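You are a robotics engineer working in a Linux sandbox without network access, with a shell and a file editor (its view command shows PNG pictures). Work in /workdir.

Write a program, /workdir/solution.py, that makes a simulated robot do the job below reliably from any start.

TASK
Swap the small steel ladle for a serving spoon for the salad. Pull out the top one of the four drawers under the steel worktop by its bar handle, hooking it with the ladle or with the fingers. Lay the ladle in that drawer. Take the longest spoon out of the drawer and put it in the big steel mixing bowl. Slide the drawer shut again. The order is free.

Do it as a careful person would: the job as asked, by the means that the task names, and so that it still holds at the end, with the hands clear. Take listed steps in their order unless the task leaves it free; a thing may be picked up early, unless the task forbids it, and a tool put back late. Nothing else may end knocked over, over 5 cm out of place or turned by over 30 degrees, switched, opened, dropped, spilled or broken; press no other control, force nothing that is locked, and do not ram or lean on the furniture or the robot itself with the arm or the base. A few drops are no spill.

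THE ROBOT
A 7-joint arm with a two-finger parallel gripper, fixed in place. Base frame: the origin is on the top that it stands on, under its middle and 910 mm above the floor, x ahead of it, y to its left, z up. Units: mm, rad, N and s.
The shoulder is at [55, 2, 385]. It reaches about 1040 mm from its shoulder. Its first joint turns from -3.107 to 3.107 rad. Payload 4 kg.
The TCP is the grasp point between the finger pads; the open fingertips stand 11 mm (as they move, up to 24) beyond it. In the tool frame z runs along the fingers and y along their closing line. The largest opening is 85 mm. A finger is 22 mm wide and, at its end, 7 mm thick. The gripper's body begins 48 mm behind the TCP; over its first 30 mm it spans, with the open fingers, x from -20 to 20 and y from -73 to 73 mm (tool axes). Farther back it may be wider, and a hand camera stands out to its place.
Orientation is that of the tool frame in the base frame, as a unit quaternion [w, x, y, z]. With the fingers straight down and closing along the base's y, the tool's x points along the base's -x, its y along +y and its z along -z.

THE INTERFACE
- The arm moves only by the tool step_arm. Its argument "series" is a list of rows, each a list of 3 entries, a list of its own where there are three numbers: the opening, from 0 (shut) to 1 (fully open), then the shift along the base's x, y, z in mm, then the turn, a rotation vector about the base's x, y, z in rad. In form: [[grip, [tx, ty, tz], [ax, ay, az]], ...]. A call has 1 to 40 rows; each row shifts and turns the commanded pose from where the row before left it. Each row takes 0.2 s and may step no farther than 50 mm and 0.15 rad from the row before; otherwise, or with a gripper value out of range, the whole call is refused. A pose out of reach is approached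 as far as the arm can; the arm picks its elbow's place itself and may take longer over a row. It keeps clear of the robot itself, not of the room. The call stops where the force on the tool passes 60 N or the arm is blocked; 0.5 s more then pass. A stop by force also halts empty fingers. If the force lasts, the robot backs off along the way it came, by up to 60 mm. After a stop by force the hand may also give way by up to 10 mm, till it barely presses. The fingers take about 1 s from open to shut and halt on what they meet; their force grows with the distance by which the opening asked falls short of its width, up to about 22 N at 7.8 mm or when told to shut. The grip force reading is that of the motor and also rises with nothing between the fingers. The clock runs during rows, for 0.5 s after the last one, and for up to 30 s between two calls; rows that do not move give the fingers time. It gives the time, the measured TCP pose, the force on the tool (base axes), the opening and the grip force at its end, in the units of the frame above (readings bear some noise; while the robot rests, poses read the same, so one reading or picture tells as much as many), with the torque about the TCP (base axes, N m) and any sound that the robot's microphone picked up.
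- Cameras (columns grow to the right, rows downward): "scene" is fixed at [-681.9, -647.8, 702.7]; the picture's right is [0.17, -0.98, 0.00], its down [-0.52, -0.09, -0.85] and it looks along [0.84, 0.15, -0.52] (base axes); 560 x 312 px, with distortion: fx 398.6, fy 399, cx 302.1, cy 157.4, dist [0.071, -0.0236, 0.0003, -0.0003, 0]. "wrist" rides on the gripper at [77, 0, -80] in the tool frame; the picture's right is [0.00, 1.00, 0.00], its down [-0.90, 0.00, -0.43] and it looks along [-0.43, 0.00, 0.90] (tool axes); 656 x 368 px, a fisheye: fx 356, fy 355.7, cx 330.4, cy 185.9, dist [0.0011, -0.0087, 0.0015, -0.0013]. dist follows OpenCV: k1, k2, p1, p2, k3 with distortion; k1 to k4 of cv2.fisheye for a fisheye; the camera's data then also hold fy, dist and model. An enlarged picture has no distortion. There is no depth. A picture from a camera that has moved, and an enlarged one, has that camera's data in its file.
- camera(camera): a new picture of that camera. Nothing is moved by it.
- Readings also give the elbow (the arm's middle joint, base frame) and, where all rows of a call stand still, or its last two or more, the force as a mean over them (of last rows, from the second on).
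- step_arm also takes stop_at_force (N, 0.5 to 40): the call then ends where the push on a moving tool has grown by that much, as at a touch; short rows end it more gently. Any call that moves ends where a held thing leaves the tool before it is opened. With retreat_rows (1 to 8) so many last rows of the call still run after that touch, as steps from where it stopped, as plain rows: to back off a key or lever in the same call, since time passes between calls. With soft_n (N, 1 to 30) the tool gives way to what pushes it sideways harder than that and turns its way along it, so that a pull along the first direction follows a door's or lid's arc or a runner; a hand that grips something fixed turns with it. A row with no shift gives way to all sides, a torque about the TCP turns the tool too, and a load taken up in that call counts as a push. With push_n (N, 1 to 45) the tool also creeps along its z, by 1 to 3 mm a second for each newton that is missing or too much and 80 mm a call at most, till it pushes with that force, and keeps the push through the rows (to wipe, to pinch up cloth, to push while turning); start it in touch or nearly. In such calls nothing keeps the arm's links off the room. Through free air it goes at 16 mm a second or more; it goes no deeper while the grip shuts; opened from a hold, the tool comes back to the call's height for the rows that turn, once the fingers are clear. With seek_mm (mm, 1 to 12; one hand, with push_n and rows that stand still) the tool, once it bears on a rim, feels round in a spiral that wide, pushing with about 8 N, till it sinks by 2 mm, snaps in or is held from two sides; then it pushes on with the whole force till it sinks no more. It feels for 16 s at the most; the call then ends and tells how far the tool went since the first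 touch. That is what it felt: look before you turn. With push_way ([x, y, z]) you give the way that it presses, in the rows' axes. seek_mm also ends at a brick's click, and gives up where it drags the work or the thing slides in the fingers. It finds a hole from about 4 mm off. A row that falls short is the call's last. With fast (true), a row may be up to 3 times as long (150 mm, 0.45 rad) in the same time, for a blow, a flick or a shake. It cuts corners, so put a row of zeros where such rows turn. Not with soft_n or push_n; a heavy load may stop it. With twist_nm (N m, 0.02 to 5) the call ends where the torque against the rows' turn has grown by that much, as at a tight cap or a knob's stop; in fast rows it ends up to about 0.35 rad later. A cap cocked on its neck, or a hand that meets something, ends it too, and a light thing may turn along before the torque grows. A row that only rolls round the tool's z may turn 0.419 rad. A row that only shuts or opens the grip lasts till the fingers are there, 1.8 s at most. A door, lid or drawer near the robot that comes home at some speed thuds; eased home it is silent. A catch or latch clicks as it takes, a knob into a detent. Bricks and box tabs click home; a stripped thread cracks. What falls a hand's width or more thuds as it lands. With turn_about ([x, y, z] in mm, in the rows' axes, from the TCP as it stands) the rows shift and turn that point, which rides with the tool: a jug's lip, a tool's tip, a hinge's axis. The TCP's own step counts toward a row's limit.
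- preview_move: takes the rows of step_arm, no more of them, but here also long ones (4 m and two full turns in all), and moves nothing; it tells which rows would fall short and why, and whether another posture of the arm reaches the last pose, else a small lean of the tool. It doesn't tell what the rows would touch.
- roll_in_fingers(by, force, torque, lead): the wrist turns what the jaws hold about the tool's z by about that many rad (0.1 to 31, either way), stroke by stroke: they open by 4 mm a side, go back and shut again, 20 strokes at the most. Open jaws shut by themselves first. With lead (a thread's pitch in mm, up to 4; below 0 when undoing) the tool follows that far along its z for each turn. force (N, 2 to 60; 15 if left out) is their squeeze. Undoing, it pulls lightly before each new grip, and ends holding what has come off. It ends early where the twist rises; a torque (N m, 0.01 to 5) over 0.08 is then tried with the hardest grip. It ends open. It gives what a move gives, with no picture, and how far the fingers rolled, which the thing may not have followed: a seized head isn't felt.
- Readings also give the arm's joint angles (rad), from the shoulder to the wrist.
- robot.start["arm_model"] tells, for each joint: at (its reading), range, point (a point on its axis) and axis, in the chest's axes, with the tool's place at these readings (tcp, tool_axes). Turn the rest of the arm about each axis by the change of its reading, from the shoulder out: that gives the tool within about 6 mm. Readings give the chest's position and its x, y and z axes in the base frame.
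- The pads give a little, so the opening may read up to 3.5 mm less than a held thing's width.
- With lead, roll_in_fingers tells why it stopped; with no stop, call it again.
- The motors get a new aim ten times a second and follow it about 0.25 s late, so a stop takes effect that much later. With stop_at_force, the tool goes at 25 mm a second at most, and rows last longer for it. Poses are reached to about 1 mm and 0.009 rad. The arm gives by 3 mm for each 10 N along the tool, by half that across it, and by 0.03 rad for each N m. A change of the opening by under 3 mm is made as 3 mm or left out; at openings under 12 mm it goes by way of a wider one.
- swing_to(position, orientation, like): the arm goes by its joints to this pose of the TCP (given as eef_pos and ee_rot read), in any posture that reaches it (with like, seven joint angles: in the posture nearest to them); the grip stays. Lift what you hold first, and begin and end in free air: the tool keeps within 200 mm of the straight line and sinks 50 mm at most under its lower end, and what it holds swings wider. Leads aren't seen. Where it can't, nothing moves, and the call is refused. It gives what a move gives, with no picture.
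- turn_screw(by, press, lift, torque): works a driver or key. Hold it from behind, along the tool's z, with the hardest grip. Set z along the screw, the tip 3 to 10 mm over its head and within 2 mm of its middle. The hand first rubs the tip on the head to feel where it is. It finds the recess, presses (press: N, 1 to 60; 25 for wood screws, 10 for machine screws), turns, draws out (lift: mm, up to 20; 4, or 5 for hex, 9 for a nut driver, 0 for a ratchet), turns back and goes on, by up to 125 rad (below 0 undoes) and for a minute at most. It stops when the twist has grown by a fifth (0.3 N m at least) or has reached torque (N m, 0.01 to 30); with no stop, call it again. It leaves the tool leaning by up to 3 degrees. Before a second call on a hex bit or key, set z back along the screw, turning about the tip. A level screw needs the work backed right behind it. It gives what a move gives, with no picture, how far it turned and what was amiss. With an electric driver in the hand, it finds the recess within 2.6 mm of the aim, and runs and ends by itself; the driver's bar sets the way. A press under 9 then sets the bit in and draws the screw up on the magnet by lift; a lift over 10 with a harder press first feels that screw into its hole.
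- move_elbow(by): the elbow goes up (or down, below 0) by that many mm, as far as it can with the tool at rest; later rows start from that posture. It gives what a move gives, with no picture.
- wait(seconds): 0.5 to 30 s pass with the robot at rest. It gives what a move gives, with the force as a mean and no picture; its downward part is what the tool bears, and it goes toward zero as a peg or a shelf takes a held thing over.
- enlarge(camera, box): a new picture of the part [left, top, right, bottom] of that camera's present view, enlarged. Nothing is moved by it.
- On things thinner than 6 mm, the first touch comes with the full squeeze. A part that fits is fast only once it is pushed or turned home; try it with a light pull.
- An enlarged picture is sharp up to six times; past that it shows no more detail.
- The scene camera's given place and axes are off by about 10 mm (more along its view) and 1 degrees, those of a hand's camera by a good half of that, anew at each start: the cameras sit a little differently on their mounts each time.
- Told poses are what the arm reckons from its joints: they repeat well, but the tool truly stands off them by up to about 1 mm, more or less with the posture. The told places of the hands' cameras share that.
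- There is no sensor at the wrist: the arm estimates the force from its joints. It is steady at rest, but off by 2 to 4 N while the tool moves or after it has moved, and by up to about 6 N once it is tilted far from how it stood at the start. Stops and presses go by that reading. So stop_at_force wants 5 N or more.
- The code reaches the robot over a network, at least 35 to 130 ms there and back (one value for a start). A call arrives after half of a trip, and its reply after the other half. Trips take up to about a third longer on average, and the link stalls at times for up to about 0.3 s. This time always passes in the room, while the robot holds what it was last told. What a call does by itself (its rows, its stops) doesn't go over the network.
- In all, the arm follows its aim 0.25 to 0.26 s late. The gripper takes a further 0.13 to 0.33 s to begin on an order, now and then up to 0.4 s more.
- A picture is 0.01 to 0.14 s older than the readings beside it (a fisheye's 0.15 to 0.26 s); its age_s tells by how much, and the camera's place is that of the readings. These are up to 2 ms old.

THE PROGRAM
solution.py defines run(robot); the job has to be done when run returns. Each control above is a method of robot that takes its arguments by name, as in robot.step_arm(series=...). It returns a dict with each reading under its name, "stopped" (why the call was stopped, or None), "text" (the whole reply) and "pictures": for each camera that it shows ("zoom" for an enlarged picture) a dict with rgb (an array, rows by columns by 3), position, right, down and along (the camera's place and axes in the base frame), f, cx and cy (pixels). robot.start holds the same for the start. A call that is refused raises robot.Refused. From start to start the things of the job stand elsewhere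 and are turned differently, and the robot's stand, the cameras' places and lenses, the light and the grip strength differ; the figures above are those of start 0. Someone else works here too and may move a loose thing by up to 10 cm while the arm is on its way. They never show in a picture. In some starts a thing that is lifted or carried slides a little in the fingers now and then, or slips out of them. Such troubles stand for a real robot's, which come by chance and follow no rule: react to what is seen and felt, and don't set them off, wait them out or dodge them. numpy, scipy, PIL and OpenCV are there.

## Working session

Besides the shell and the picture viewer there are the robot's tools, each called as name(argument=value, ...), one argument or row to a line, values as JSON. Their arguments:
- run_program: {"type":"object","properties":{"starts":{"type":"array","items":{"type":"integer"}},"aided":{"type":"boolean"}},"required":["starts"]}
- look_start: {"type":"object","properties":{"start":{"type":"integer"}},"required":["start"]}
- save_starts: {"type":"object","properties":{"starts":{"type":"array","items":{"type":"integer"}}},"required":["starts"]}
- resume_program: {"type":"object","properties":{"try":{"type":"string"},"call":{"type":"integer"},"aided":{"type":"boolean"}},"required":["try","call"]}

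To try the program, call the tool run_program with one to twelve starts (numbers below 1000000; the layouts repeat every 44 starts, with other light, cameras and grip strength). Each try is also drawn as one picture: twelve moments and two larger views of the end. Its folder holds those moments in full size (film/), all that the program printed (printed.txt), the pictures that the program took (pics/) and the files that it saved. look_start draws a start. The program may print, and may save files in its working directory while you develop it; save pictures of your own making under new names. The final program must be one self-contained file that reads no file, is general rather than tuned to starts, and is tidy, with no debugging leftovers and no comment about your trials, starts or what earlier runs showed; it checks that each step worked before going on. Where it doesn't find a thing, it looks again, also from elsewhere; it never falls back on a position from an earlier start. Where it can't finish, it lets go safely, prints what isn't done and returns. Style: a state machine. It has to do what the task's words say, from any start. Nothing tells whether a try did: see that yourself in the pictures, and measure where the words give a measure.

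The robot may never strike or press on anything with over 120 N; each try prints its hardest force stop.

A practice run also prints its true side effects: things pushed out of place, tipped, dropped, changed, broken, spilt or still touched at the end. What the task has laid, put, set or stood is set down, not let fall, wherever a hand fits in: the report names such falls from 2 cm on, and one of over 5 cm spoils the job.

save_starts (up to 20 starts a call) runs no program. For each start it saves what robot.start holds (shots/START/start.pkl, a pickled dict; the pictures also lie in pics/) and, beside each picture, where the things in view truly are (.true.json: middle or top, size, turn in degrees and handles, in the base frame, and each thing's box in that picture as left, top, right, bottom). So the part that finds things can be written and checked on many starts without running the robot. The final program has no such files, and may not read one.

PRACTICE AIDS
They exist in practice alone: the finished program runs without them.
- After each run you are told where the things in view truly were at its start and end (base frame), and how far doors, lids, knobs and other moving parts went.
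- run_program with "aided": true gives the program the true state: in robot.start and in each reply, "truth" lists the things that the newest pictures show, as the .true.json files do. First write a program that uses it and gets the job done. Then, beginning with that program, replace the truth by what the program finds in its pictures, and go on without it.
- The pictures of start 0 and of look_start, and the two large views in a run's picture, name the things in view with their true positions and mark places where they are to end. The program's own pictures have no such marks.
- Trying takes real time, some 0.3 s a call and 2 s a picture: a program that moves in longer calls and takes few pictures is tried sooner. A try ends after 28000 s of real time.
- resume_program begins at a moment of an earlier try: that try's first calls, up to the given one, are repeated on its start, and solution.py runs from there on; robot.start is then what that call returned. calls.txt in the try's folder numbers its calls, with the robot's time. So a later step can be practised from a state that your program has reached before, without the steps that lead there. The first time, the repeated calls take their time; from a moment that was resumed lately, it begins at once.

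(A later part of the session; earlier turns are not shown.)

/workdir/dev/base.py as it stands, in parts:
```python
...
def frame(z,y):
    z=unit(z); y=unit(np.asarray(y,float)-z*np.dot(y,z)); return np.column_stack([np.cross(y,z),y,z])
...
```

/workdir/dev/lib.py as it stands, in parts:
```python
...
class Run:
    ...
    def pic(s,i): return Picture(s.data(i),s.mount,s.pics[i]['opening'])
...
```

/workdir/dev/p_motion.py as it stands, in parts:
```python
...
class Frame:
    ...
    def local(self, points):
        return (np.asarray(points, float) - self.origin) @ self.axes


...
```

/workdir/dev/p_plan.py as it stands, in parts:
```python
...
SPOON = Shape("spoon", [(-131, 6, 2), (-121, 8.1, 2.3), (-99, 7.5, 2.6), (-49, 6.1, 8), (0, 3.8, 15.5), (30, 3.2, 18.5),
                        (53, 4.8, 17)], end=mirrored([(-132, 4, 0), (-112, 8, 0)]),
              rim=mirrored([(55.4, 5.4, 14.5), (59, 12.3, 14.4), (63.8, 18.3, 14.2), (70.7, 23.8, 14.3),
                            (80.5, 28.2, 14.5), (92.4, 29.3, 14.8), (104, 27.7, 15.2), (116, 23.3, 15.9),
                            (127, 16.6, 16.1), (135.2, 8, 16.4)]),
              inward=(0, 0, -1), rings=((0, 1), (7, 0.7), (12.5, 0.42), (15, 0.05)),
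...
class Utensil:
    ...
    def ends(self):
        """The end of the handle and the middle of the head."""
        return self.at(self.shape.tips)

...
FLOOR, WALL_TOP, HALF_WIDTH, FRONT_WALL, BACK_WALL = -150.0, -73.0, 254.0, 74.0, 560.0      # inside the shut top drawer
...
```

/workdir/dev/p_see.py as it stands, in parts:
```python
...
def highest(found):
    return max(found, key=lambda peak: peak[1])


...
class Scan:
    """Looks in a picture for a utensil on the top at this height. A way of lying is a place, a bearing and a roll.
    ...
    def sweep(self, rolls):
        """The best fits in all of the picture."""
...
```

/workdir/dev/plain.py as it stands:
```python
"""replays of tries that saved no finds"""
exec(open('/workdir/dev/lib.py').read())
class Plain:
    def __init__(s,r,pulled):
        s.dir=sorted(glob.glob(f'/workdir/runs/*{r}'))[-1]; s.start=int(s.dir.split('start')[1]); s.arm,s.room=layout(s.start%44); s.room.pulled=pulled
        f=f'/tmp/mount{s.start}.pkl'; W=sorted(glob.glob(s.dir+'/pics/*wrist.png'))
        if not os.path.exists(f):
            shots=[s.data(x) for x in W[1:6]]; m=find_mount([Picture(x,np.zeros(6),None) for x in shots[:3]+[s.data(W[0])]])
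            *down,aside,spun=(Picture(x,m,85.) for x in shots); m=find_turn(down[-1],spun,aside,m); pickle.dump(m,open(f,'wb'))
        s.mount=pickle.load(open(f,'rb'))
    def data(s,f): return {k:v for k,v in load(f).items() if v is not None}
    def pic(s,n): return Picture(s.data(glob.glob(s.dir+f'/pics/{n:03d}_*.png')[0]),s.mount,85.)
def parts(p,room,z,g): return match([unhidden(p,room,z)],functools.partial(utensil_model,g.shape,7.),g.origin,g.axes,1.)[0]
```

View /workdir/dev/m.png

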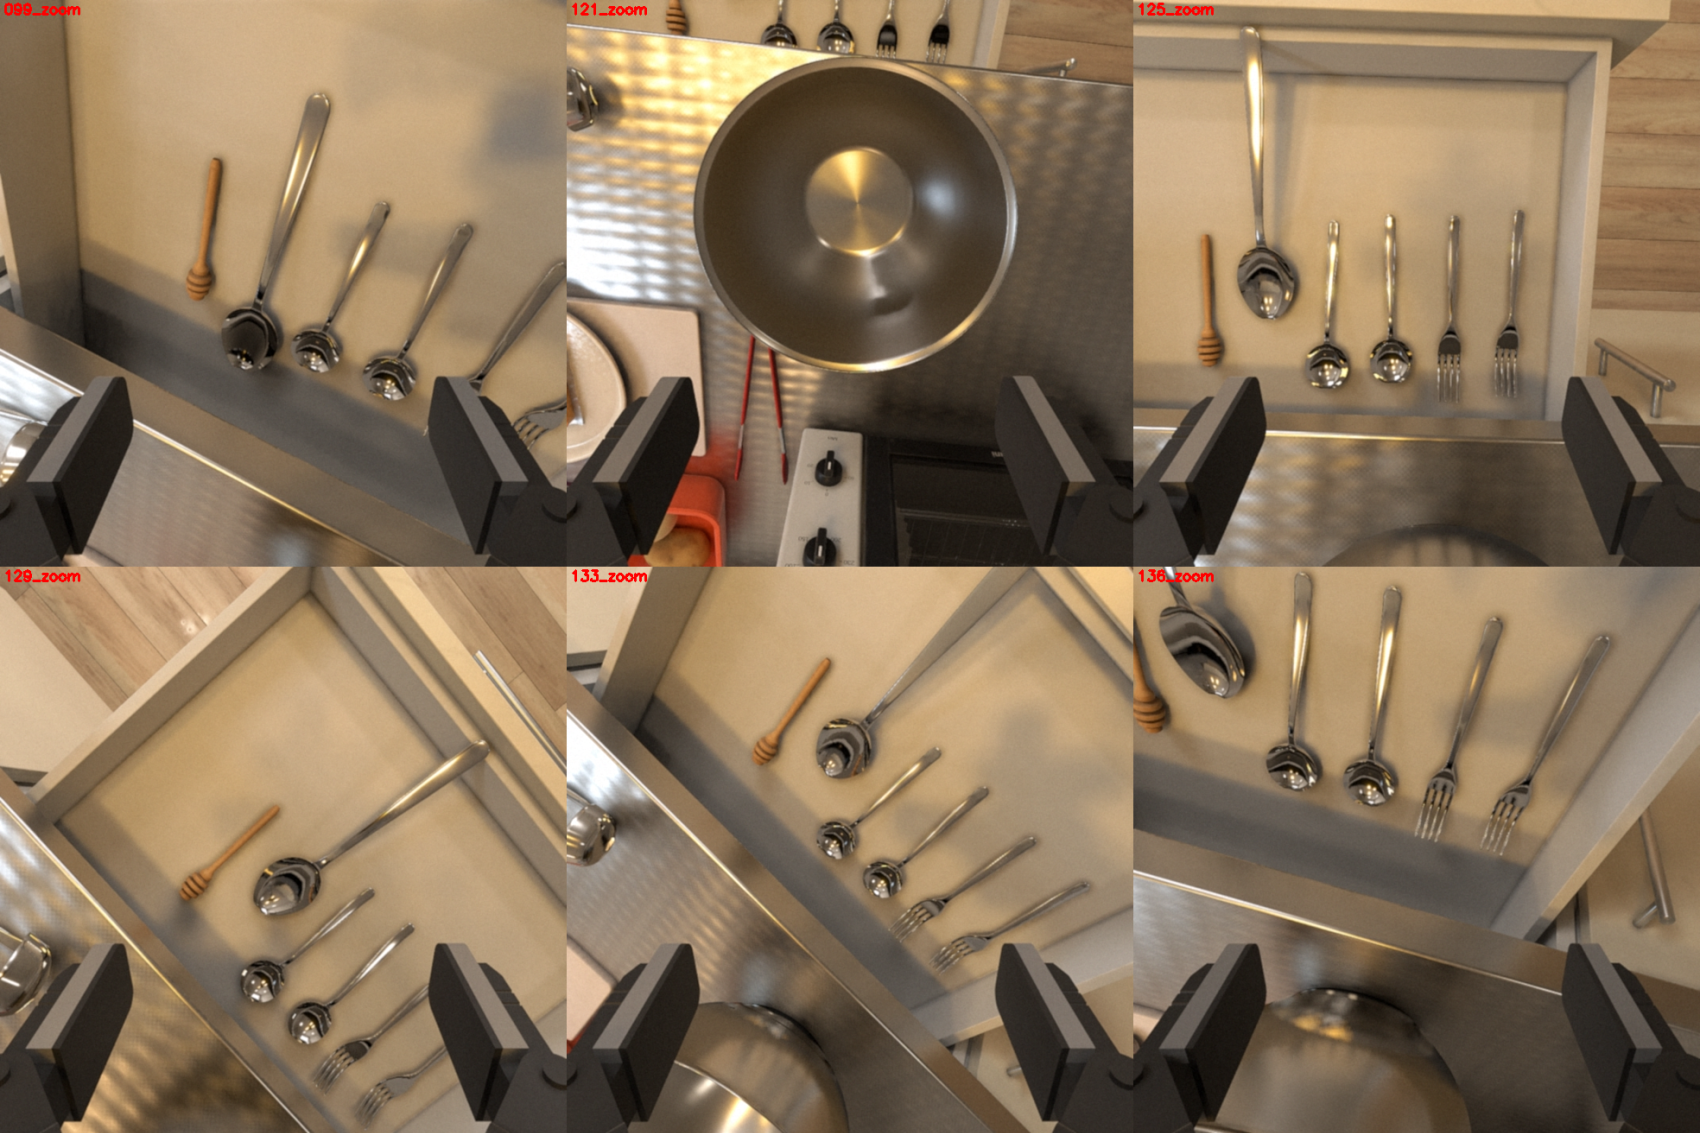

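```bash
cd /workdir; cat dev/p_plan.py
```

```text
# ---------------------------------------------------------------- the things and the room

class Shape:
    """A utensil as it lies on its back: u runs towards its head, v across it and z up from the top.

    The handle has rows of u, half width and z. The head is its rim, shrunk by some scale at each depth.
    grips are the u at which to take it and rolls the ways in which it may lie, the likely ones first. It rolls by
    most_roll at the most, and each radian of roll counts by roll_cost against what a picture shows.
    """

    def __init__(self, name, handle, end, rim, inward, rings, grips, rolls, most_roll, roll_cost):
        self.name, self.handle, self.rim, self.inward = name, np.array(handle, float), rim, np.array(inward, float)
        self.grips, self.rolls, self.most_roll, self.roll_cost = np.array(grips, float), rolls, most_roll, roll_cost
        middle = (rim.min(axis=0) + rim.max(axis=0)) / 2
        self.head = np.vstack([middle + scale * (rim - middle) + depth * self.inward for depth, scale in rings])
        sides = self.sides(np.linspace(*self.handle[[0, -1], 0], 14))
        self.points = np.vstack([*sides, end, self.head[::max(len(rim) // 12, 1)]])
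        self.tips = np.array([self.spine(self.handle[0, 0]), middle])

    def half_width(self, u):
        return np.interp(u, *self.handle[:, :2].T)

    def spine(self, u):
        return np.stack([u, 0 * u, np.interp(u, *self.handle[:, ::2].T)], axis=-1)

    def sides(self, u, toward=UP):
        """The handle's two edges as seen from this way; its cross section is an oval, 2.5 mm thick."""
        radii = np.column_stack([0 * u, self.half_width(u), 0 * u + 1.25])
        stretched = radii * [0, toward[2], -toward[1]]
        edge = radii * stretched / (np.linalg.norm(stretched, axis=1, keepdims=True) + 1e-9)
        return [self.spine(u) + side * edge for side in (1, -1)]


def circle(centre, normal, radius):
    angles = np.linspace(0, 2 * np.pi, 49)
    return centre + radius * np.column_stack([np.cos(angles), np.sin(angles)]) @ axes_from(normal, [1, 0, 0])[:, :2].T


def mirrored(half):
    """The closed curve made of this half and its mirror image."""
    half = np.array(half, float)
    return np.vstack([half, half[::-1] * [1, -1, 1], half[:1]])


LADLE = Shape("ladle", [(-90, 9.4, 27.6), (-50, 6.8, 19.4), (10, 5, 6.4), (36, 4.4, 2.7), (62, 5.2, 1.2)],
              end=mirrored([(-100, 9, 16), (-78, 8, 0)]), rim=circle([73.7, 0, 29.8], [-0.961, 0, 0.276], 28.3),
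              inward=(0.961, 0, -0.276), rings=((0, 1), (10, 0.95), (17, 0.87), (22, 0.75), (24.4, 0.62)),
              grips=(-15, -35, -55), rolls=((0,), (0.7, -0.7), (1.4, -1.4, 2.2, -2.2, 3.14)),
              most_roll=np.inf, roll_cost=0.02)
SPOON = Shape("spoon", [(-131, 6, 2), (-121, 8.1, 2.3), (-99, 7.5, 2.6), (-49, 6.1, 8), (0, 3.8, 15.5), (30, 3.2, 18.5),
                        (53, 4.8, 17)], end=mirrored([(-132, 4, 0), (-112, 8, 0)]),
              rim=mirrored([(55.4, 5.4, 14.5), (59, 12.3, 14.4), (63.8, 18.3, 14.2), (70.7, 23.8, 14.3),
                            (80.5, 28.2, 14.5), (92.4, 29.3, 14.8), (104, 27.7, 15.2), (116, 23.3, 15.9),
                            (127, 16.6, 16.1), (135.2, 8, 16.4)]),
              inward=(0, 0, -1), rings=((0, 1), (7, 0.7), (12.5, 0.42), (15, 0.05)),
              grips=(12, -28, 28, -8, -48, -68), rolls=((0,), (0.28, -0.28)), most_roll=0.38, roll_cost=0.1)


class Utensil:
    """A shape at a place."""

    def __init__(self, shape, origin, axes):
        self.shape, self.origin, self.axes = shape, np.asarray(origin, float), axes

    @classmethod
    def lying(cls, shape, place, bearing, roll=0.0, rise=0.0):
        """At rest on a level top, the middle of its handle over this place and its head towards this bearing.

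        Its handle may be propped up by the angle rise.
        """
        rolled = turn([1, 0, 0], roll)
        points = shape.points @ rolled.T
        a, b = (part[part[:, 2].argmin()] for part in (points[points[:, 0] < 0], points[points[:, 0] > 0]))
        axes = turn(UP, bearing) @ turn([0, 1, 0], np.arctan2(b[2] - a[2], b[0] - a[0]) + rise) @ rolled
        return cls(shape, place - axes @ shape.spine(0.0) * [1, 1, 0] - (shape.points @ axes[2]).min() * UP, axes)

    def at(self, local):
        return self.origin + np.asarray(local) @ self.axes.T

    def ends(self):
        """The end of the handle and the middle of the head."""
        return self.at(self.shape.tips)

    def rest(self):
        """The place, bearing and roll of a lying utensil."""
        place = np.append(self.at(self.shape.spine(0.0))[:2], self.at(self.shape.points)[:, 2].min())
        return place, np.arctan2(self.axes[1, 0], self.axes[0, 0]), np.arctan2(*self.axes[2, 1:])

    def ground(self):
        """The height of the top that a lying utensil is on: the drawer's floor or the worktop."""
        return FLOOR if self.ends()[1, 2] < FLOOR / 2 else 0.0

    def sticks_out(self):
        """Whether its head is in the drawer while its handle stands higher than the walls."""
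        return self.ground() == FLOOR and self.ends()[0, 2] > WALL_TOP

    def in_tool(self, p, R):
        return Utensil(self.shape, R.T @ (self.origin - p), R.T @ self.axes)

    def carried(self, p, R):
        """Where a utensil given in tool axes is while the tool is at this pose."""
        return Utensil(self.shape, p + R @ self.origin, R @ self.axes)

    def tool_pose(self, goal):
        """The tool pose that brings a utensil given in tool axes to goal."""
        R = goal.axes @ self.axes.T
        return goal.origin - R @ self.origin, R


class Bowl:
    """The mixing bowl: the middle of its foot, and its axes, since it may stand a little tilted on something."""

    def __init__(self, place, tilt=(0.0, 0.0)):
        self.foot = np.array([place[0], place[1], 40 * np.hypot(*tilt)])
        self.axes = Rotation.from_rotvec([*tilt, 0]).as_matrix()
        self.top = self.foot + BOWL_HEIGHT * self.axes[:, 2]

    def holding(self, thing, bearing):
        """A thing given in the bowl's axes, turned round in the bowl to this bearing."""
        return thing.carried(self.foot, self.axes @ turn(UP, bearing))


BOWL_RADIUS, BOWL_HEIGHT = 129.0, 125.0
BOWL_OVERHANG = 75.0        # how far its rim stands out over its foot
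BOWL_PROFILE = np.array([(0, 4), (55, 4), (80, 20), (100, 45), (114, 80), (123, 122), (130, 124)], float)
FLOOR, WALL_TOP, HALF_WIDTH, FRONT_WALL, BACK_WALL = -150.0, -73.0, 254.0, 74.0, 560.0      # inside the shut top drawer
BAR_HEIGHT, DRAWER_PITCH = -113.0, 144.0
EDGE = 18.0                 # the worktop's edge, behind the shut drawer's bar
SHUT, UNLATCHED, FULL_PULL = 6.0, 120.0, 472.0      # how far the drawer is out
COLUMN_RADIUS = 65.0        # the arm's own foot
HANDLE_OPENING = 32.0
PICK_OPENING = 36.0
CLOSING_STEPS = (PICK_OPENING, 27.0, 20.0)
HOVER = 130.0
SAG = 35.0                  # how far a held thing may come to hang out of place


class Room:
    """What is known of the furniture and the things, and how clear of it all the hand is."""

    def __init__(self, arm):
        self.arm = arm
        self.frame = None           # its origin lies over the middle of the shut drawer's handle
        self.pulled = 0.0
        self.bowl = None
        self.ladle = None
        self.spoon_in_bowl = None
        self.first_floor_map = None     # the drawer's floor before the ladle was first lifted

    def drawer_floor(self):
        """Two opposite corners of the drawer's floor."""
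        return np.array([(-HALF_WIDTH, FRONT_WALL - self.pulled), (HALF_WIDTH, BACK_WALL - self.pulled)])

    def boxes(self):
        """Worktop, cabinets under and over it, the drawer's front and walls, and other things on the top."""
        out = self.pulled
        return [((-2000, EDGE, -40), (2000, 900, 0)),
                ((-2000, 40, -900), (-HALF_WIDTH, 900, -40)),
                ((HALF_WIDTH, 40, -900), (2000, 900, -40)),
                ((-290, 40, -900), (290, 900, -160)),
                ((-290, 55, -62), (290, 900, -40)),
                ((-2000, 430, 580), (2000, 900, 1300)),
                ((-290, 40 - out, -190), (290, 59 - out, -43)),
                ((-270, 40 - out, -190), (270, FRONT_WALL - out, WALL_TOP)),
                ((-270, 40 - out, -190), (-HALF_WIDTH, 40, WALL_TOP)),
                ((HALF_WIDTH, 40 - out, -190), (270, 40, WALL_TOP)),
                ((-270, BACK_WALL - out, -190), (270, 900, WALL_TOP)),
                ((-2000, -20, 0), (2000, 900, 135)) if self.bowl is None else ((-2000, 400, 0), (2000, 900, 320))]

    def gaps(self, points, resting):
        """The distance of each point from the room; resting points may touch what things lie on."""
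        local = self.frame.local(points)
        gaps = [box_distance(local, low, high) for low, high in self.boxes()]
        gaps[0] = np.where(resting & (local[:, 1] > EDGE) & (local[:, 2] > -10), np.inf, gaps[0])
        gaps.append(np.where(resting | (local[:, 1] < 40 - self.pulled), np.inf, local[:, 2] - FLOOR))
        gaps.append(segment_distance(points, self.arm.shoulder * [1, 1, 0], self.arm.shoulder) - COLUMN_RADIUS)
        if self.bowl is not None:
            x, y, z = ((points - self.bowl.foot) @ self.bowl.axes).T
            section = np.column_stack([np.hypot(x, y), z])
            gaps += [segment_distance(section, a, b) - 3 for a, b in zip(BOWL_PROFILE, BOWL_PROFILE[1:])]
        if self.spoon_in_bowl is not None:
            gaps.append(segment_distance(points, *self.spoon_in_bowl.ends()) - 15)
        return np.min(gaps, axis=0)

    def clearance(self, p, R, opening, held=None):
        """The gap between the room and the hand with what it holds."""
        centres, radii = self.arm.balls(p, R, opening)
        gap = (self.gaps(centres, radii < 5.5) - radii).min()
        if held is not None:
            gap = min(gap, self.gaps(held.carried(p, R).at(held.shape.points), np.array(True)).min())
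        return float(gap)

    def clear(self, poses, opening, gap, held=None):
        """Whether the hand with what it holds keeps this gap all along the straight moves through these poses."""
        return all(self.clearance(*pose, opening, held) > gap for pose in itertools.chain(poses, between(poses, 8)))

    def headroom(self, p, R, opening, held=None):
        """The height of the hand and what it holds over the worktop, where other things may stand."""
        centres, radii = hand_balls(p, R, opening)
        points = centres - radii[:, None] * UP
        if held is not None:
            points = np.vstack([points, held.carried(p, R).at(held.shape.points)])
        local = self.frame.local(points)
        return local[local[:, 1] > EDGE, 2].min(initial=np.inf)

    def berth(self, p, R, opening, held=None):
        """The gap from the hand and what it holds to the bowl, which, if empty, may by now stand 100 mm aside."""
        if self.bowl is None:
            return np.inf
        centres, radii = hand_balls(p, R, opening)
        if held is not None:
            points = held.carried(p, R).at(held.shape.points)
            centres, radii = np.vstack([centres, points]), np.append(radii, np.full(len(points), SAG))
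        x, y, z = (centres - self.bowl.top).T
        beside = np.maximum(np.hypot(x, y) - BOWL_RADIUS - 100 * (self.spoon_in_bowl is None),
                            EDGE - BOWL_OVERHANG - self.frame.local(centres)[:, 1])
        return (np.where((beside > 0) & (z > 0), np.hypot(beside, z), np.maximum(beside, z)) - radii).min()


# ---------------------------------------------------------------- planning

class HandleMoves:
    """Tool poses at the drawer's bar. slope turns the tool about the bar, lean tips it along the bar."""

    def __init__(self, arm, room):
        self.arm, self.room = arm, room
        self.side = np.sign(np.dot(room.frame.origin - arm.shoulder, room.frame.x))

    def way(self, lean, slope):
        frame = self.room.frame
        return frame.x * self.side * np.sin(lean) + (frame.y * np.sin(slope) - UP * np.cos(slope)) * np.cos(lean)

    def bar(self, offset, pulled):
        return self.room.frame.at(-offset * self.side, -pulled, BAR_HEIGHT)

    def pinch(self, lean, slope, pulled):
        """The bar between the pads, the upper finger behind it."""
        z = self.way(lean, slope)
        return self.bar(25, pulled) - 8 * z, axes_from(z, self.room.frame.x * self.side)

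    def hook(self, pulled, gap=0.0):
        """The shut fingers between the bar and the drawer's front."""
        R = axes_from(self.way(0.45, np.interp(pulled, (140, 240), (0.3, 0.05))), -self.room.frame.y)
        return self.bar(52, pulled) - (17 + gap) * R[:, 0] - 11 * R[:, 2], R

    def push(self, lean, pulled, gap=0.0):
        """The shut fingers against the bar's outer side."""
        R = axes_from(self.way(lean, np.interp(pulled, (120, 320), (0.45, 0.0))), -self.room.frame.y)
        return self.bar(78, pulled) + (17 + gap) * R[:, 0] - 8 * R[:, 2], R

    def pinch_angles(self, pulled):
        """The most upright pinch that clears the worktop and stays in reach up to pulled."""
        for lean, slope in itertools.product(np.radians(np.arange(25, 56, 5)), np.radians(np.arange(40, 76, 2.5))):
            p, R = self.pinch(lean, slope, self.room.pulled)
            if (self.room.clearance(p, R, HANDLE_OPENING) > 6
                    and self.arm.reaches((p - 100 * R[:, 2], R), (p, R), self.pinch(lean, slope, pulled))):
                return lean, slope
        raise Trouble("the drawer's handle is out of reach")

    def push_lean(self, pulled):
        """The most upright push that is in reach from a drawer this far out till it is shut, or None."""
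        return next((lean for lean in (0.35, 0.52, 0.7) if self.arm.reaches(
            *(self.push(lean, out, gap=9) for out in np.linspace(pulled, -20, 8)), spare=4)), None)

    def longest_pull(self):
        """How far the drawer can be drawn out and still be pushed back."""
        return next(pulled for pulled in np.arange(FULL_PULL, -1, -4)
                    if pulled == 0 or self.arm.reaches(self.hook(pulled), spare=4) and self.push_lean(pulled + 3))


def grasps(arm, room, thing, grips, spare):
    """Grasps across a handle with the fingertips spare mm over the top that it lies on, or would be if it lay flat.

    grips are pairs of a place on the handle and its cost. Cheap, upright and roomy grasps come first.
    """
    shape, (place, bearing, _), options, tight = thing.shape, thing.rest(), [], []
    flat, way, head = Utensil.lying(shape, *thing.rest()), heading(bearing), thing.at(shape.head)
    for pitch, roll, camera_side in itertools.product(np.arange(-44, 45, 4), np.arange(-44, 45, 4), (1, -1)):
        R = axes_from(turn(way, np.radians(roll)) @ turn(np.cross(UP, way), np.radians(pitch)) @ -UP, way * camera_side)
        cost = (abs(pitch) + 2.2 * abs(roll) + (shape is SPOON and camera_side == 1) * 40
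                - 4 * np.dot(R[:, 0], level(place)))
        options += [(cost + more, u, R) for u, more in grips]
    for _, u, R in sorted(options, key=lambda option: option[0]):
        p = flat.at(shape.spine(u)) - 12 * R[:, 2]
        if not arm.reaches(flat.in_tool(p, R).tool_pose(thing)):
            continue
        lowest = min(lowest_point(p, R, opening) for opening in (CLOSING_STEPS[-1], 8))
        p, R = flat.in_tool(p + R[:, 2] * (place[2] + spare - lowest) / R[2, 2], R).tool_pose(thing)
        deepest = max(np.dot(thing.at(side[0]) - p, R[:, 2]) for side in shape.sides(np.array([u])))
        way_out = retreat(p, R, HOVER)
        if (R[2, 2] < -0.3 and deepest < tip_reach(8) - 4.5 and room.clear(way_out, PICK_OPENING, 4)
                and min(hand_gap(p - back * R[:, 2], R, PICK_OPENING, head) for back in (0, 15, 30, 45)) > 4
                and arm.reaches(*way_out[::-1], (p + 50 * UP, R))):
            if room.clear(way_out, PICK_OPENING, 8):
                yield p, R
            else:
                tight.append((p, R))
    yield from tight


def plan_lift(arm, room, held, p, R, height):
    """Tool poses that raise a held thing from where it lay, drawing it from under the worktop or the bowl first."""
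    frame, start = room.frame, min(room.clearance(p, R, 12, held), 8) - 1
    slanting = ((p + 35 * UP - out * frame.y, R) for out in (0, 15, 30))
    loose = next((pose for pose in slanting if room.clear([(p, R), pose], 12, start, held)), None)
    if loose is None:
        return None
    for out, aside, tip in sorted(itertools.product(np.arange(-20, 221, 20), (0, -30, 30, -70, 70), (0, 0.25, -0.25)),
                                  key=lambda option: abs(option[0]) + 2 * abs(option[1]) + 200 * abs(option[2])):
        free = (loose[0] + 100 * abs(tip) * UP - out * frame.y + aside * frame.x, turn(frame.x, tip) @ R)
        if room.clearance(*free, 12, held) > 10:
            top = (arm.raised(*free, height), free[1])
            if (top[0] is not None and arm.reaches((p, R), free, top, spare=4)
                    and room.clear([top, free], 12, 10, held) and room.clear([free, loose], 12, start, held)):
                return [loose, free, top]
    return None


@functools.lru_cache(maxsize=None)
def leaning_spoon(lean, roll, skew=0.0):
    """The spoon in a bowl at the origin: its handle just over the rim at +x, its head just over the inner wall."""
    axes = turn(UP, np.pi + skew) @ turn([0, 1, 0], lean) @ turn([1, 0, 0], roll)
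    origins = [BOWL_RADIUS - 4, 0, BOWL_HEIGHT + 4] - SPOON.spine(np.arange(-125.0, 20)) @ axes.T
    x, y, z = np.moveaxis(origins[:, None] + SPOON.head @ axes.T, -1, 0)
    return Utensil(SPOON, origins[np.argmax(np.all(z > np.interp(np.hypot(x, y), *BOWL_PROFILE.T) + 2, axis=1))], axes)


def plan_lean(arm, room, held):
    """The tool pose that leans the spoon in the bowl with its handle out of the way, or None."""
    options, bearings = [], np.arange(0, 2 * np.pi, 0.175)
    for lean, roll, bearing in itertools.product((0.67, 0.78), (0, 0.17, -0.17, 0.35, -0.35), bearings):
        goal = room.bowl.holding(leaning_spoon(lean, roll), bearing)
        p, R = held.tool_pose(goal)
        joints, end = arm.posture(p, R, spare=4), goal.ends()[0]
        depth = room.frame.local(end)[1]
        if joints is None or depth > 370 or np.hypot(*(end - arm.shoulder)[:2]) < 140:
            continue
        near_ladle = 0 if room.ladle is None else max(260 - np.hypot(*(end - room.ladle.origin)[:2]), 0)
        strain = (0.5 * abs(joints[4]) + np.interp(abs(joints[6]), (2, 2.65, 2.9), (0, 1.3, 6))
                  + max(0.8 - joints[3], 0) + 3 * max(0.6 - joints[5], 0))
        options.append((12 * lean + 4 * abs(roll) + strain + (max(EDGE + 100 - depth, 0) + near_ladle) / 60, p, R))
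    for _, p, R in sorted(options, key=lambda option: option[0]):
        way = [(p + 160 * UP, R), *retreat(p, R, 110)]
        if arm.reaches(*way, spare=4) and room.clear(way, 30, 7):
            return p, R
    return None


def plan_lay(arm, room, thing, held, floor_map):
    """The tool pose that lays a thing, turned as little as can be, on a roomy part of the drawer's floor; or None."""
    frame, options, (_, bearing_now, roll_now) = room.frame, [], thing.rest()
    fingers = (grid((-11, 12, 22), (-25, 26, 50), (15, 16)) - held.origin) @ held.axes
    places = grid((-230, 231, 10), (FRONT_WALL + 16 - room.pulled, EDGE - 20, 10), (FLOOR, FLOOR + 1))
    places = frame.origin + places @ frame.axes.T
    for bearing, more_roll in itertools.product(np.arctan2(frame.x[1], frame.x[0]) + np.radians(np.arange(0, 360, 15)),
                                                (0, 0.25, -0.25, 0.5, -0.5)):
        lying = Utensil.lying(held.shape, np.zeros(3), bearing, roll_now + more_roll)
        p, R = held.tool_pose(lying)
        drop = max(2 - lowest_point(p, R, PICK_OPENING), 0)
        footprints = places[:, None] + lying.at(np.vstack([held.shape.points, fingers]))
        from_bowl = np.linalg.norm((footprints - room.bowl.top)[..., :2], axis=-1) - BOWL_RADIUS - SAG / 2
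        gaps = np.minimum(floor_map.gap(frame.local(footprints)[..., :2]), from_bowl).min(axis=1)
        cost = 3 * np.arccos(np.cos(bearing - bearing_now)) + 30 * abs(more_roll) + drop
        options += [(cost - min(gaps[i], 40) - gaps[i] / 10, places[i] + p + drop * UP, R)
                    for i in np.flatnonzero((gaps > 4) & (drop < 10) & arm.spans(places + p, R))]
    for _, p, R in sorted(options, key=lambda option: option[0]):
        way_in, way_out = [(p + (130 - p[2]) * UP, R), (p + 20 * UP, R)], retreat(p, R, 120)
        if (arm.reaches(*between(way_in, 25), *way_out) and room.clear(way_out, PICK_OPENING, 4)
                and room.clear(way_in, PICK_OPENING, 10, held)):
            return p, R
    return None


# A way to draw a thing along: the tool's pose and opening at the thing, its shift and its axes after that, its way off.
Drag = collections.namedtuple("Drag", "p R opening shift last_R away")


def plan_fetch(arm, room, thing):
    """The longest drag of a thing on the worktop, towards the robot or else away from the bowl; or None.

    The head is between the fingers. A hand at full stretch rights itself on the way, lest the wrist go straight.
    """
    head, handle = thing.at(thing.shape.head), thing.at(thing.shape.spine(np.arange(-80.0, 50, 5)))
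    middle, from_edge = (head.min(axis=0) + head.max(axis=0)) / 2, room.frame.local(thing.ends())[:, 1].min() - EDGE
    ways = [way for way in (level(arm.shoulder - middle), level(thing.origin - room.bowl.foot))
            if np.ptp(head @ np.cross(UP, way)) < 68]
    drags = ((100, 0), (70, 0), (45, 0), (60, 0.15), (60, 0.25), (25, 0), (30, 0.25))
    for way, (length, righting), lean, (back, up), camera_side in itertools.product(
            ways, drags, np.arange(0, 1.1, 0.02), ((6, 0), (14, 0), (10, 10)), (-1, 1)):
        R, last_R = (axes_from(-UP * np.cos(a) - way * np.sin(a), camera_side * way) for a in (lean, lean - righting))
        p = middle - back * R[:, 2] + up * UP
        poses = [(p + 80 * UP, R), (p, R), (p + length * way, last_R), (p + length * way + 80 * UP, last_R)]
        if (-length * np.dot(way, room.frame.y) < max(from_edge - 15, 5) and arm.reaches(*poses, spare=4)
                and lowest_point(p, R, 30) > 1.5 and hand_gap(p, R, FULL_OPENING, np.vstack([head, handle])) > 4
                and room.clear(poses, FULL_OPENING, 6)
                and room.clearance(p + length * way, R, FULL_OPENING, thing.in_tool(p, R)) > 8):
            return Drag(p, R, FULL_OPENING, length * way, last_R, 80 * UP)
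    return None


def plan_draw(arm, room, thing):
    """A drag lengthwise out from under the worktop, with the handle between the fingers; or None."""
    way = heading(thing.rest()[1])
    outward = -np.dot(way, room.frame.y)
    if abs(outward) < 0.7 or room.frame.local(thing.ends())[:, 1].max() < EDGE:
        return None
    shift = 70 * np.sign(outward) * way + 2 * UP
    for p, R in itertools.islice(grasps(arm, room, thing, [(u, abs(u - 12) / 4) for u in thing.shape.grips], 3.5), 40):
        poses = [(p, R), *retreat(p + shift, R, HOVER)]
        if arm.reaches(*poses) and room.clearance(*poses[1], 12, thing.in_tool(p, R)) > 4 and room.clear(poses, 28, 4):
            return Drag(p, R, 28.0, shift, R, -HOVER * R[:, 2])
    return None


def plan_rake(arm, room, thing):
    """A drag into the open part of the drawer, with the shut fingertips behind the handle or in the head; or None."""
    frame, shape, options, (place, bearing, _) = room.frame, thing.shape, [], thing.rest()
    local = frame.local(place)[:2]
    to_open = frame.axes[:, :2] @ (np.clip(local, (-120, FRONT_WALL + 100 - room.pulled), (120, -80)) - local)
    way = heading(bearing + np.pi / 2)
    if abs(np.dot(way, to_open)) < 10:
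        return None
    way *= np.sign(np.dot(way, to_open))
    spots = [(abs(u) / 60 + (24 - behind) / 4, thing.at(shape.spine(u)), behind)
             for u in np.linspace(12, shape.handle[0, 0] + 15, 4) for behind in (24, 16)]
    if np.dot(thing.axes[2], shape.inward) < -0.7:
        spots.append((0.3, thing.ends()[1], 0))
    for back, aside, spin in grid((0, 1.3, 0.2), (-0.9, 1, 0.3), (0, 6.2, np.pi / 12)):
        z = unit(aside * np.cross(UP, way) - back * way - UP)
        R = turn(z, spin) @ axes_from(z, way)
        options += [(cost + back + abs(aside), spot - behind * np.hypot(1, back) * way, R)
                    for cost, spot, behind in spots]
    for _, spot, R in sorted(options, key=lambda option: option[0]):
        p = spot + R[:, 2] * (max(spot[2] - 10, FLOOR + 1.5) - lowest_point(spot, R, 0)) / R[2, 2]
        poses = retreat(p, R, HOVER)[::-1] + retreat(p + 45 * way, R, HOVER)
        centres, radii = hand_balls(p, R, 0)
        over_others = np.all((centres[:, 2] - radii)[radii > 6.5] > FLOOR + 24)
        if over_others and arm.reaches(*poses) and room.clear(poses, 0, 7):
            return Drag(p, R, 0.0, 45 * way, R, -HOVER * R[:, 2])
    return None


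def plan_view(arm, room, target, distance, way=-UP):
    """A tool pose from which the hand camera looks at target as nearly this way as it can."""
    out, options = level(target - arm.shoulder), []
    for lean, spin in itertools.product((0, 0.2, -0.2, 0.4, -0.4, 0.65, 0.9, 1.2), np.radians(np.arange(0, 360, 20))):
        along = unit(unit(way) + lean * out)
        p, R = camera_pose(target - distance * along, along, turn(along, spin) @ axes_from(along, UP + out)[:, 0])
        joints = arm.posture(p, R)
        if joints is not None:
            options.append((8 * abs(lean) + 0.6 * abs(joints[4]) + 0.25 * abs(joints[6] - arm.joints[6])
                            + 2 * max(0.7 - joints[5], 0) + max(1 - room.berth(p, R, FULL_OPENING) / 20, 0), p, R))
    for _, p, R in sorted(options, key=lambda option: option[0]):
        if room.clearance(p, R, FULL_OPENING) > 30 and room.headroom(p, R, FULL_OPENING) > 90:
            return p, R
    return None


# A way to a pose: the place to rise to, the arch of the way across, and the place to come down from.
Route = collections.namedtuple("Route", "start arch goal")


def plan_route(arm, room, p, R, held=None):
    """The lowest roomy route to a pose, else the roomiest; or None.

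    Close to its ends a way may be about as tight as they are.
    """
    def gaps(poses):
        measures = room.clearance, room.headroom, room.berth
        return np.array([[measure(*pose, arm.opening, held) for measure in measures] for pose in poses])

    if not arm.reaches((p, R), spare=2) or room.clearance(p, R, arm.opening, held) < 0:
        return None
    ends, routes = [(arm.p, arm.R), (p, R)], []
    at_ends = gaps(ends) - 3
    for arch, height in itertools.product((0.0, 0.3), (-np.inf, 60, 130, 200, 270, 340, 410)):
        start, goal = (arm.raised(*end, height) for end in ends)
        if start is None or goal is None:
            continue
        first = arm.posture(start, arm.R, spare=4) if start[2] > arm.p[2] else arm.joints
        across = [arm.tool_pose(joints) for joints in joint_path(first, arm.posture(goal, R, spare=2), arch, 16)]
        poses = list(between([ends[0], (start, arm.R), *across, ends[1]], 15))
        on_way = gaps(poses)
        if np.all(on_way > np.minimum(at_ends.min(axis=0), (10, 60, -np.inf))):
            from_ends = np.array([[[pose_distance(pose, end)] for end in ends] for pose in poses])
            wanted = np.minimum((at_ends + 0.25 * from_ends).min(axis=1), (25, 90, 25))
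            lack = np.maximum(wanted - on_way, 0).sum(axis=0) @ (3, 1, 1)
            routes.append((lack + 10 * len(routes), Route(start, arch, goal)))
            if lack < 10:
                break
    return min(routes, key=lambda route: route[0])[1] if routes else None
```

```bash
cd /workdir; cat dev/lib.py | head -60; cat dev/edit.py; cat dev/ends.py; cat > /tmp/t1104.py <<'E'
exec(open('/workdir/dev/plain.py').read())
import time
r=Plain('072_start1104',357.7); room=r.room
print(room.frame.origin, room.bowl.foot if room.bowl else None)
for n in (99,125,129,133,136,78,83,87,91,95):
    p=r.pic(n); out=[]
    for rise in (0,0.25,0.32,0.4,0.5,0.65,0.9,1.15):
        t=time.time()
        try:
            fits=Scan(SPOON,p,room,FLOOR,rise).sweep(sum(SPOON.rolls,()))
        except Exception as e:
            out.append(f'{rise}:{e!r}'); continue
        if not fits: out.append(f'{rise}:-'); continue
        th,q=highest(fits); out.append(f'{rise}:{q:.2f}{np.round(room.frame.local(th.ends())).astype(int).tolist() if q>0.35 else ""}({time.time()-t:.1f}s)')
    print(n,*out,flush=True)
E
export OMP_NUM_THREADS=1; timeout 550 python /tmp/t1104.py
```

```text
import sys,json,glob,pickle,time,os
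for f in('p_motion','p_plan','p_see','truth'): exec(compile(open(f'/workdir/dev/{f}.py').read(),f,'exec'))
sys.path.insert(0,'/workdir/dev')
from vis import load
from mont import mont
def draw(pic,P,im=None,col=(0,255,0),k=1):
    if im is None: im=cv2.resize(pic.data['rgb'][...,::-1],None,fx=k,fy=k,interpolation=cv2.INTER_CUBIC)
    for u,v in zip(*pic.project(P)):
        if abs(u)<5e3 and abs(v)<5e3: cv2.circle(im,(int(round((u+.5)*k-.5)),int(round((v+.5)*k-.5))),1 if k>1 else 0,col,-1)
    return im
def field_image(pic,blur=0):
    f=pic.fields[blur]; h=(np.arctan2(f[...,1],f[...,0])%(2*np.pi))/2/np.pi*180
    return cv2.cvtColor(np.dstack([h,np.full_like(h,200),np.clip(np.linalg.norm(f[...,:2],axis=2),0,1)*255]).astype(np.uint8),cv2.COLOR_HSV2BGR)
def true_frame(T):
    d=T['top drawer']; a=np.array(d['axis']); a=heading(np.round(np.arctan2(a[1],a[0])/np.radians(5))*np.radians(5)); return Frame(np.array(d['handles'][0])-a*d['now'],-a)
class Rb: pass
def layout(i):
    r=Rb(); r.start=pickle.load(open(f'/workdir/shots/{i}/start.pkl','rb')); arm=Arm(r); T={}
    for c in('scene','wrist'):
        for t in json.load(open(f'/workdir/shots/{i}/pics/000_{c}.true.json'))['things']: T[t['name']]=t
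    room=Room(arm); room.frame=true_frame(T)
    room.bowl=Bowl(T['steel mixing bowl']['centre'])
    l=T['sauce ladle']; room.ladle=true_thing(LADLE,l)
    return arm,room
class Run:
    def __init__(s,r):
        s.dir=sorted(glob.glob(f'/workdir/runs/*{r}'))[-1]; s.name=os.path.basename(s.dir); s.start=int(s.name.split('start')[1])
        d=pickle.load(open(s.dir+'/finds.pkl','rb')); s.finds,s.pics=d['finds'],d['pics']
        s.files=sorted(glob.glob(s.dir+'/pics/*.png'))[2:]; s.mount=s.finds[0]['mount']
        s.arm,s.room=layout(s.start%44); s.F=s.room.frame
    def data(s,i):
        d={k:v for k,v in load(s.files[i]).items() if v is not None}; d['index']=i; return d
    def pic(s,i): return Picture(s.data(i),s.mount,s.pics[i]['opening'])
    def unpack(s,x):
        k=x[0]
        if k=='pic': return s.pic(x[1])
        if k=='list': return [s.unpack(y) for y in x[1]]
        if k=='room':
            r=Room(s.arm); vars(r).update({a:s.unpack(b) for a,b in x[1].items()})
            if isinstance(r.bowl,np.ndarray): r.bowl=Bowl(r.bowl)
            return r
        if k=='bowl': return Bowl(x[1],x[2])
        if k=='frame': return Frame(x[1],x[2])
        if k=='shape': return dict(ladle=LADLE,spoon=SPOON)[x[1]]
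        if k=='thing': return Utensil(dict(ladle=LADLE,spoon=SPOON)[x[1]],x[2],x[3])
        return x[1]
    def args(s,e): return [s.unpack(x) for x in e['args']]
    def show(s,ids,cols=4,scale=.6,out='/workdir/dev/m.png'):
        mont([s.files[i] for i in ids],out,cols,labels=[f"{s.start}:{i} {s.pics[i]['state']}" for i in ids],scale=scale)
    def where(s,t):
        a=heading(np.radians(t['yaw']))@s.F.axes
        return (s.F.local(t['centre']).round().astype(int).tolist(),int(np.degrees(np.arctan2(a[1],a[0]))),t['tilt'],t['foot_top_z'])
def crop(p,th,lab,size=150,k=2.6):
    u,v=p.project(th.at(th.shape.points)); c=int((u.min()+u.max())/2),int((v.min()+v.max())/2); h=int(max(np.ptp(u),np.ptp(v))/2*1.25); k=470/(2*h)
    o=utensil_model(th.shape,4,*np.round(unit(p.eye-th.origin)@th.axes,1))
    im=draw(p,th.at(o.points),k=k); im=cv2.copyMakeBorder(im,500,500,500,500,0); x,y=int(c[0]*k)+500,int(c[1]*k)+500
    im=im[y-235:y+235,x-235:x+235].copy(); cv2.putText(im,lab,(5,20),0,.6,(0,0,255),2); return im
def floor_pic(R,e):
    A=R.args(e); m=FloorMap(*A); room=A[1]; d=m.distances
    xs,ys=np.meshgrid(np.arange(-254,254,1.1),np.arange(18,-400,-1.1)); P=room.frame.origin+np.dstack([xs,ys,xs*0+FLOOR+4])@room.frame.axes.T
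import re
def sub(path,old,new,count=1):
    s=open(path).read(); assert s.count(old)>=1,(path,old[:60]); open(path,'w').write(s.replace(old,new) if count==0 else s.replace(old,new,count))
def repl_def(path,name,new,indent=''):
    """replace a top-level def/class (or a method with indent) by new text"""
    s=open(path).read()
    m=re.search(rf'^({indent}@[^\n]*\n)*{indent}(def|class) {name}\b.*?(?=^\n{{{2 if not indent else 1},}}{indent}\S|^\n\n\S|\Z)',s,re.S|re.M); assert m,name
    new=new.strip('\n')+'\n' if new.strip() else ''
    rest=s[m.end():]
    if not new: rest=rest.lstrip('\n')
    open(path,'w').write(s[:m.start()]+new+rest)
S,P,J,M=(f'/workdir/dev/p_{n}.py' for n in('see','plan','job','motion'))
"""ends.py glob: for each try, the picture after laying the ladle and the last picture"""
import sys,glob; sys.path.insert(0,'/workdir/dev')
from mont import mont
ims=[];lab=[]
for d in sorted(glob.glob('/workdir/runs/'+sys.argv[1])):
    Z=sorted(glob.glob(d+'/pics/*zoom.png')); ims+=[Z[-4],Z[-1]]; lab+=[d.split('start')[1],'end']
mont(ims,'/workdir/dev/m.png',8,lab,.33)
[ 412. -578.    0.] [ 431. -375.    0.]
99 0:0.52[[48, -200, -147], [46, 26, -135]](2.5s) 0.25:0.37[[198, 29, -77], [223, -189, -133]](1.7s) 0.32:0.35[[189, 28, -68], [222, -187, -132]](1.2s) 0.4:0.36[[149, 11, -34], [223, -181, -130]](1.0s) 0.5:0.35[[153, 10, -41], [224, -186, -131]](1.0s) 0.65:0.36[[108, 14, 3], [226, -132, -124]](1.2s) 0.9:0.22(1.5s) 1.15:0.08(1.4s)
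125 0:0.31(1.7s) 0.25:0.61[[34, -292, -66], [46, -76, -133]](1.2s) 0.32:0.60[[35, -294, -69], [46, -77, -133]](1.1s) 0.4:0.23(0.9s) 0.5:0.22(1.3s) 0.65:0.21(1.1s) 0.9:0.14(1.0s) 1.15:0.39[[-19, -27, 89], [-54, 67, -113]](1.1s)
129 0:0.31(1.3s) 0.25:0.70[[35, -294, -69], [45, -76, -133]](1.0s) 0.32:0.69[[35, -293, -66], [45, -77, -133]](0.9s) 0.4:0.22(0.9s) 0.5:0.23(0.9s) 0.65:0.19(0.9s) 0.9:0.14(1.0s) 1.15:0.37[[228, -29, 91], [215, 69, -113]](1.0s)
133 0:0.32(1.5s) 0.25:0.53[[37, -296, -74], [45, -77, -133]](1.0s) 0.32:0.53[[37, -296, -74], [45, -77, -133]](0.9s) 0.4:0.19(0.9s) 0.5:0.22(0.9s) 0.65:0.51[[-335, 12, 4], [-217, 157, -124]](1.1s) 0.9:0.22(1.0s) 1.15:0.09(1.0s)
136 0:0.26(1.3s) 0.25:0.21(1.0s) 0.32:0.20(0.8s) 0.4:0.16(0.8s) 0.5:0.18(0.9s) 0.65:0.15(0.9s) 0.9:0.13(0.7s) 1.15:0.13(1.0s)
78 0:0.18(1.0s) 0.25:0.16(0.8s) 0.32:0.16(0.8s) 0.4:0.09(0.7s) 0.5:0.09(0.7s) 0.65:0.10(0.8s) 0.9:0.03(0.4s) 1.15:0.23(0.6s)
83 0:0.18(1.1s) 0.25:0.23(0.9s) 0.32:0.26(0.9s) 0.4:0.26(0.9s) 0.5:0.26(0.9s) 0.65:0.25(0.8s) 0.9:0.24(0.9s) 1.15:0.30(1.0s)
87 0:0.17(1.3s) 0.25:0.24(0.8s) 0.32:0.24(0.9s) 0.4:0.17(0.8s) 0.5:0.19(1.2s) 0.65:0.20(0.8s) 0.9:0.19(0.7s) 1.15:0.21(0.8s)
91 0:0.57[[46, -195, -148], [47, 32, -135]](1.4s) 0.25:0.20(0.9s) 0.32:0.21(0.8s) 0.4:0.19(0.9s) 0.5:0.24(1.0s) 0.65:0.22(0.9s) 0.9:0.18(0.9s) 1.15:0.38[[-249, -28, 91], [-227, 68, -113]](1.0s)
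95 0:0.66[[45, -194, -148], [46, 32, -135]](1.5s) 0.25:0.18(1.0s) 0.32:0.18(0.9s) 0.4:0.21(1.0s) 0.5:0.23(1.0s) 0.65:0.19(1.0s) 0.9:0.23(1.1s) 1.15:0.38[[236, -29, 90], [212, 69, -113]](1.5s)
```

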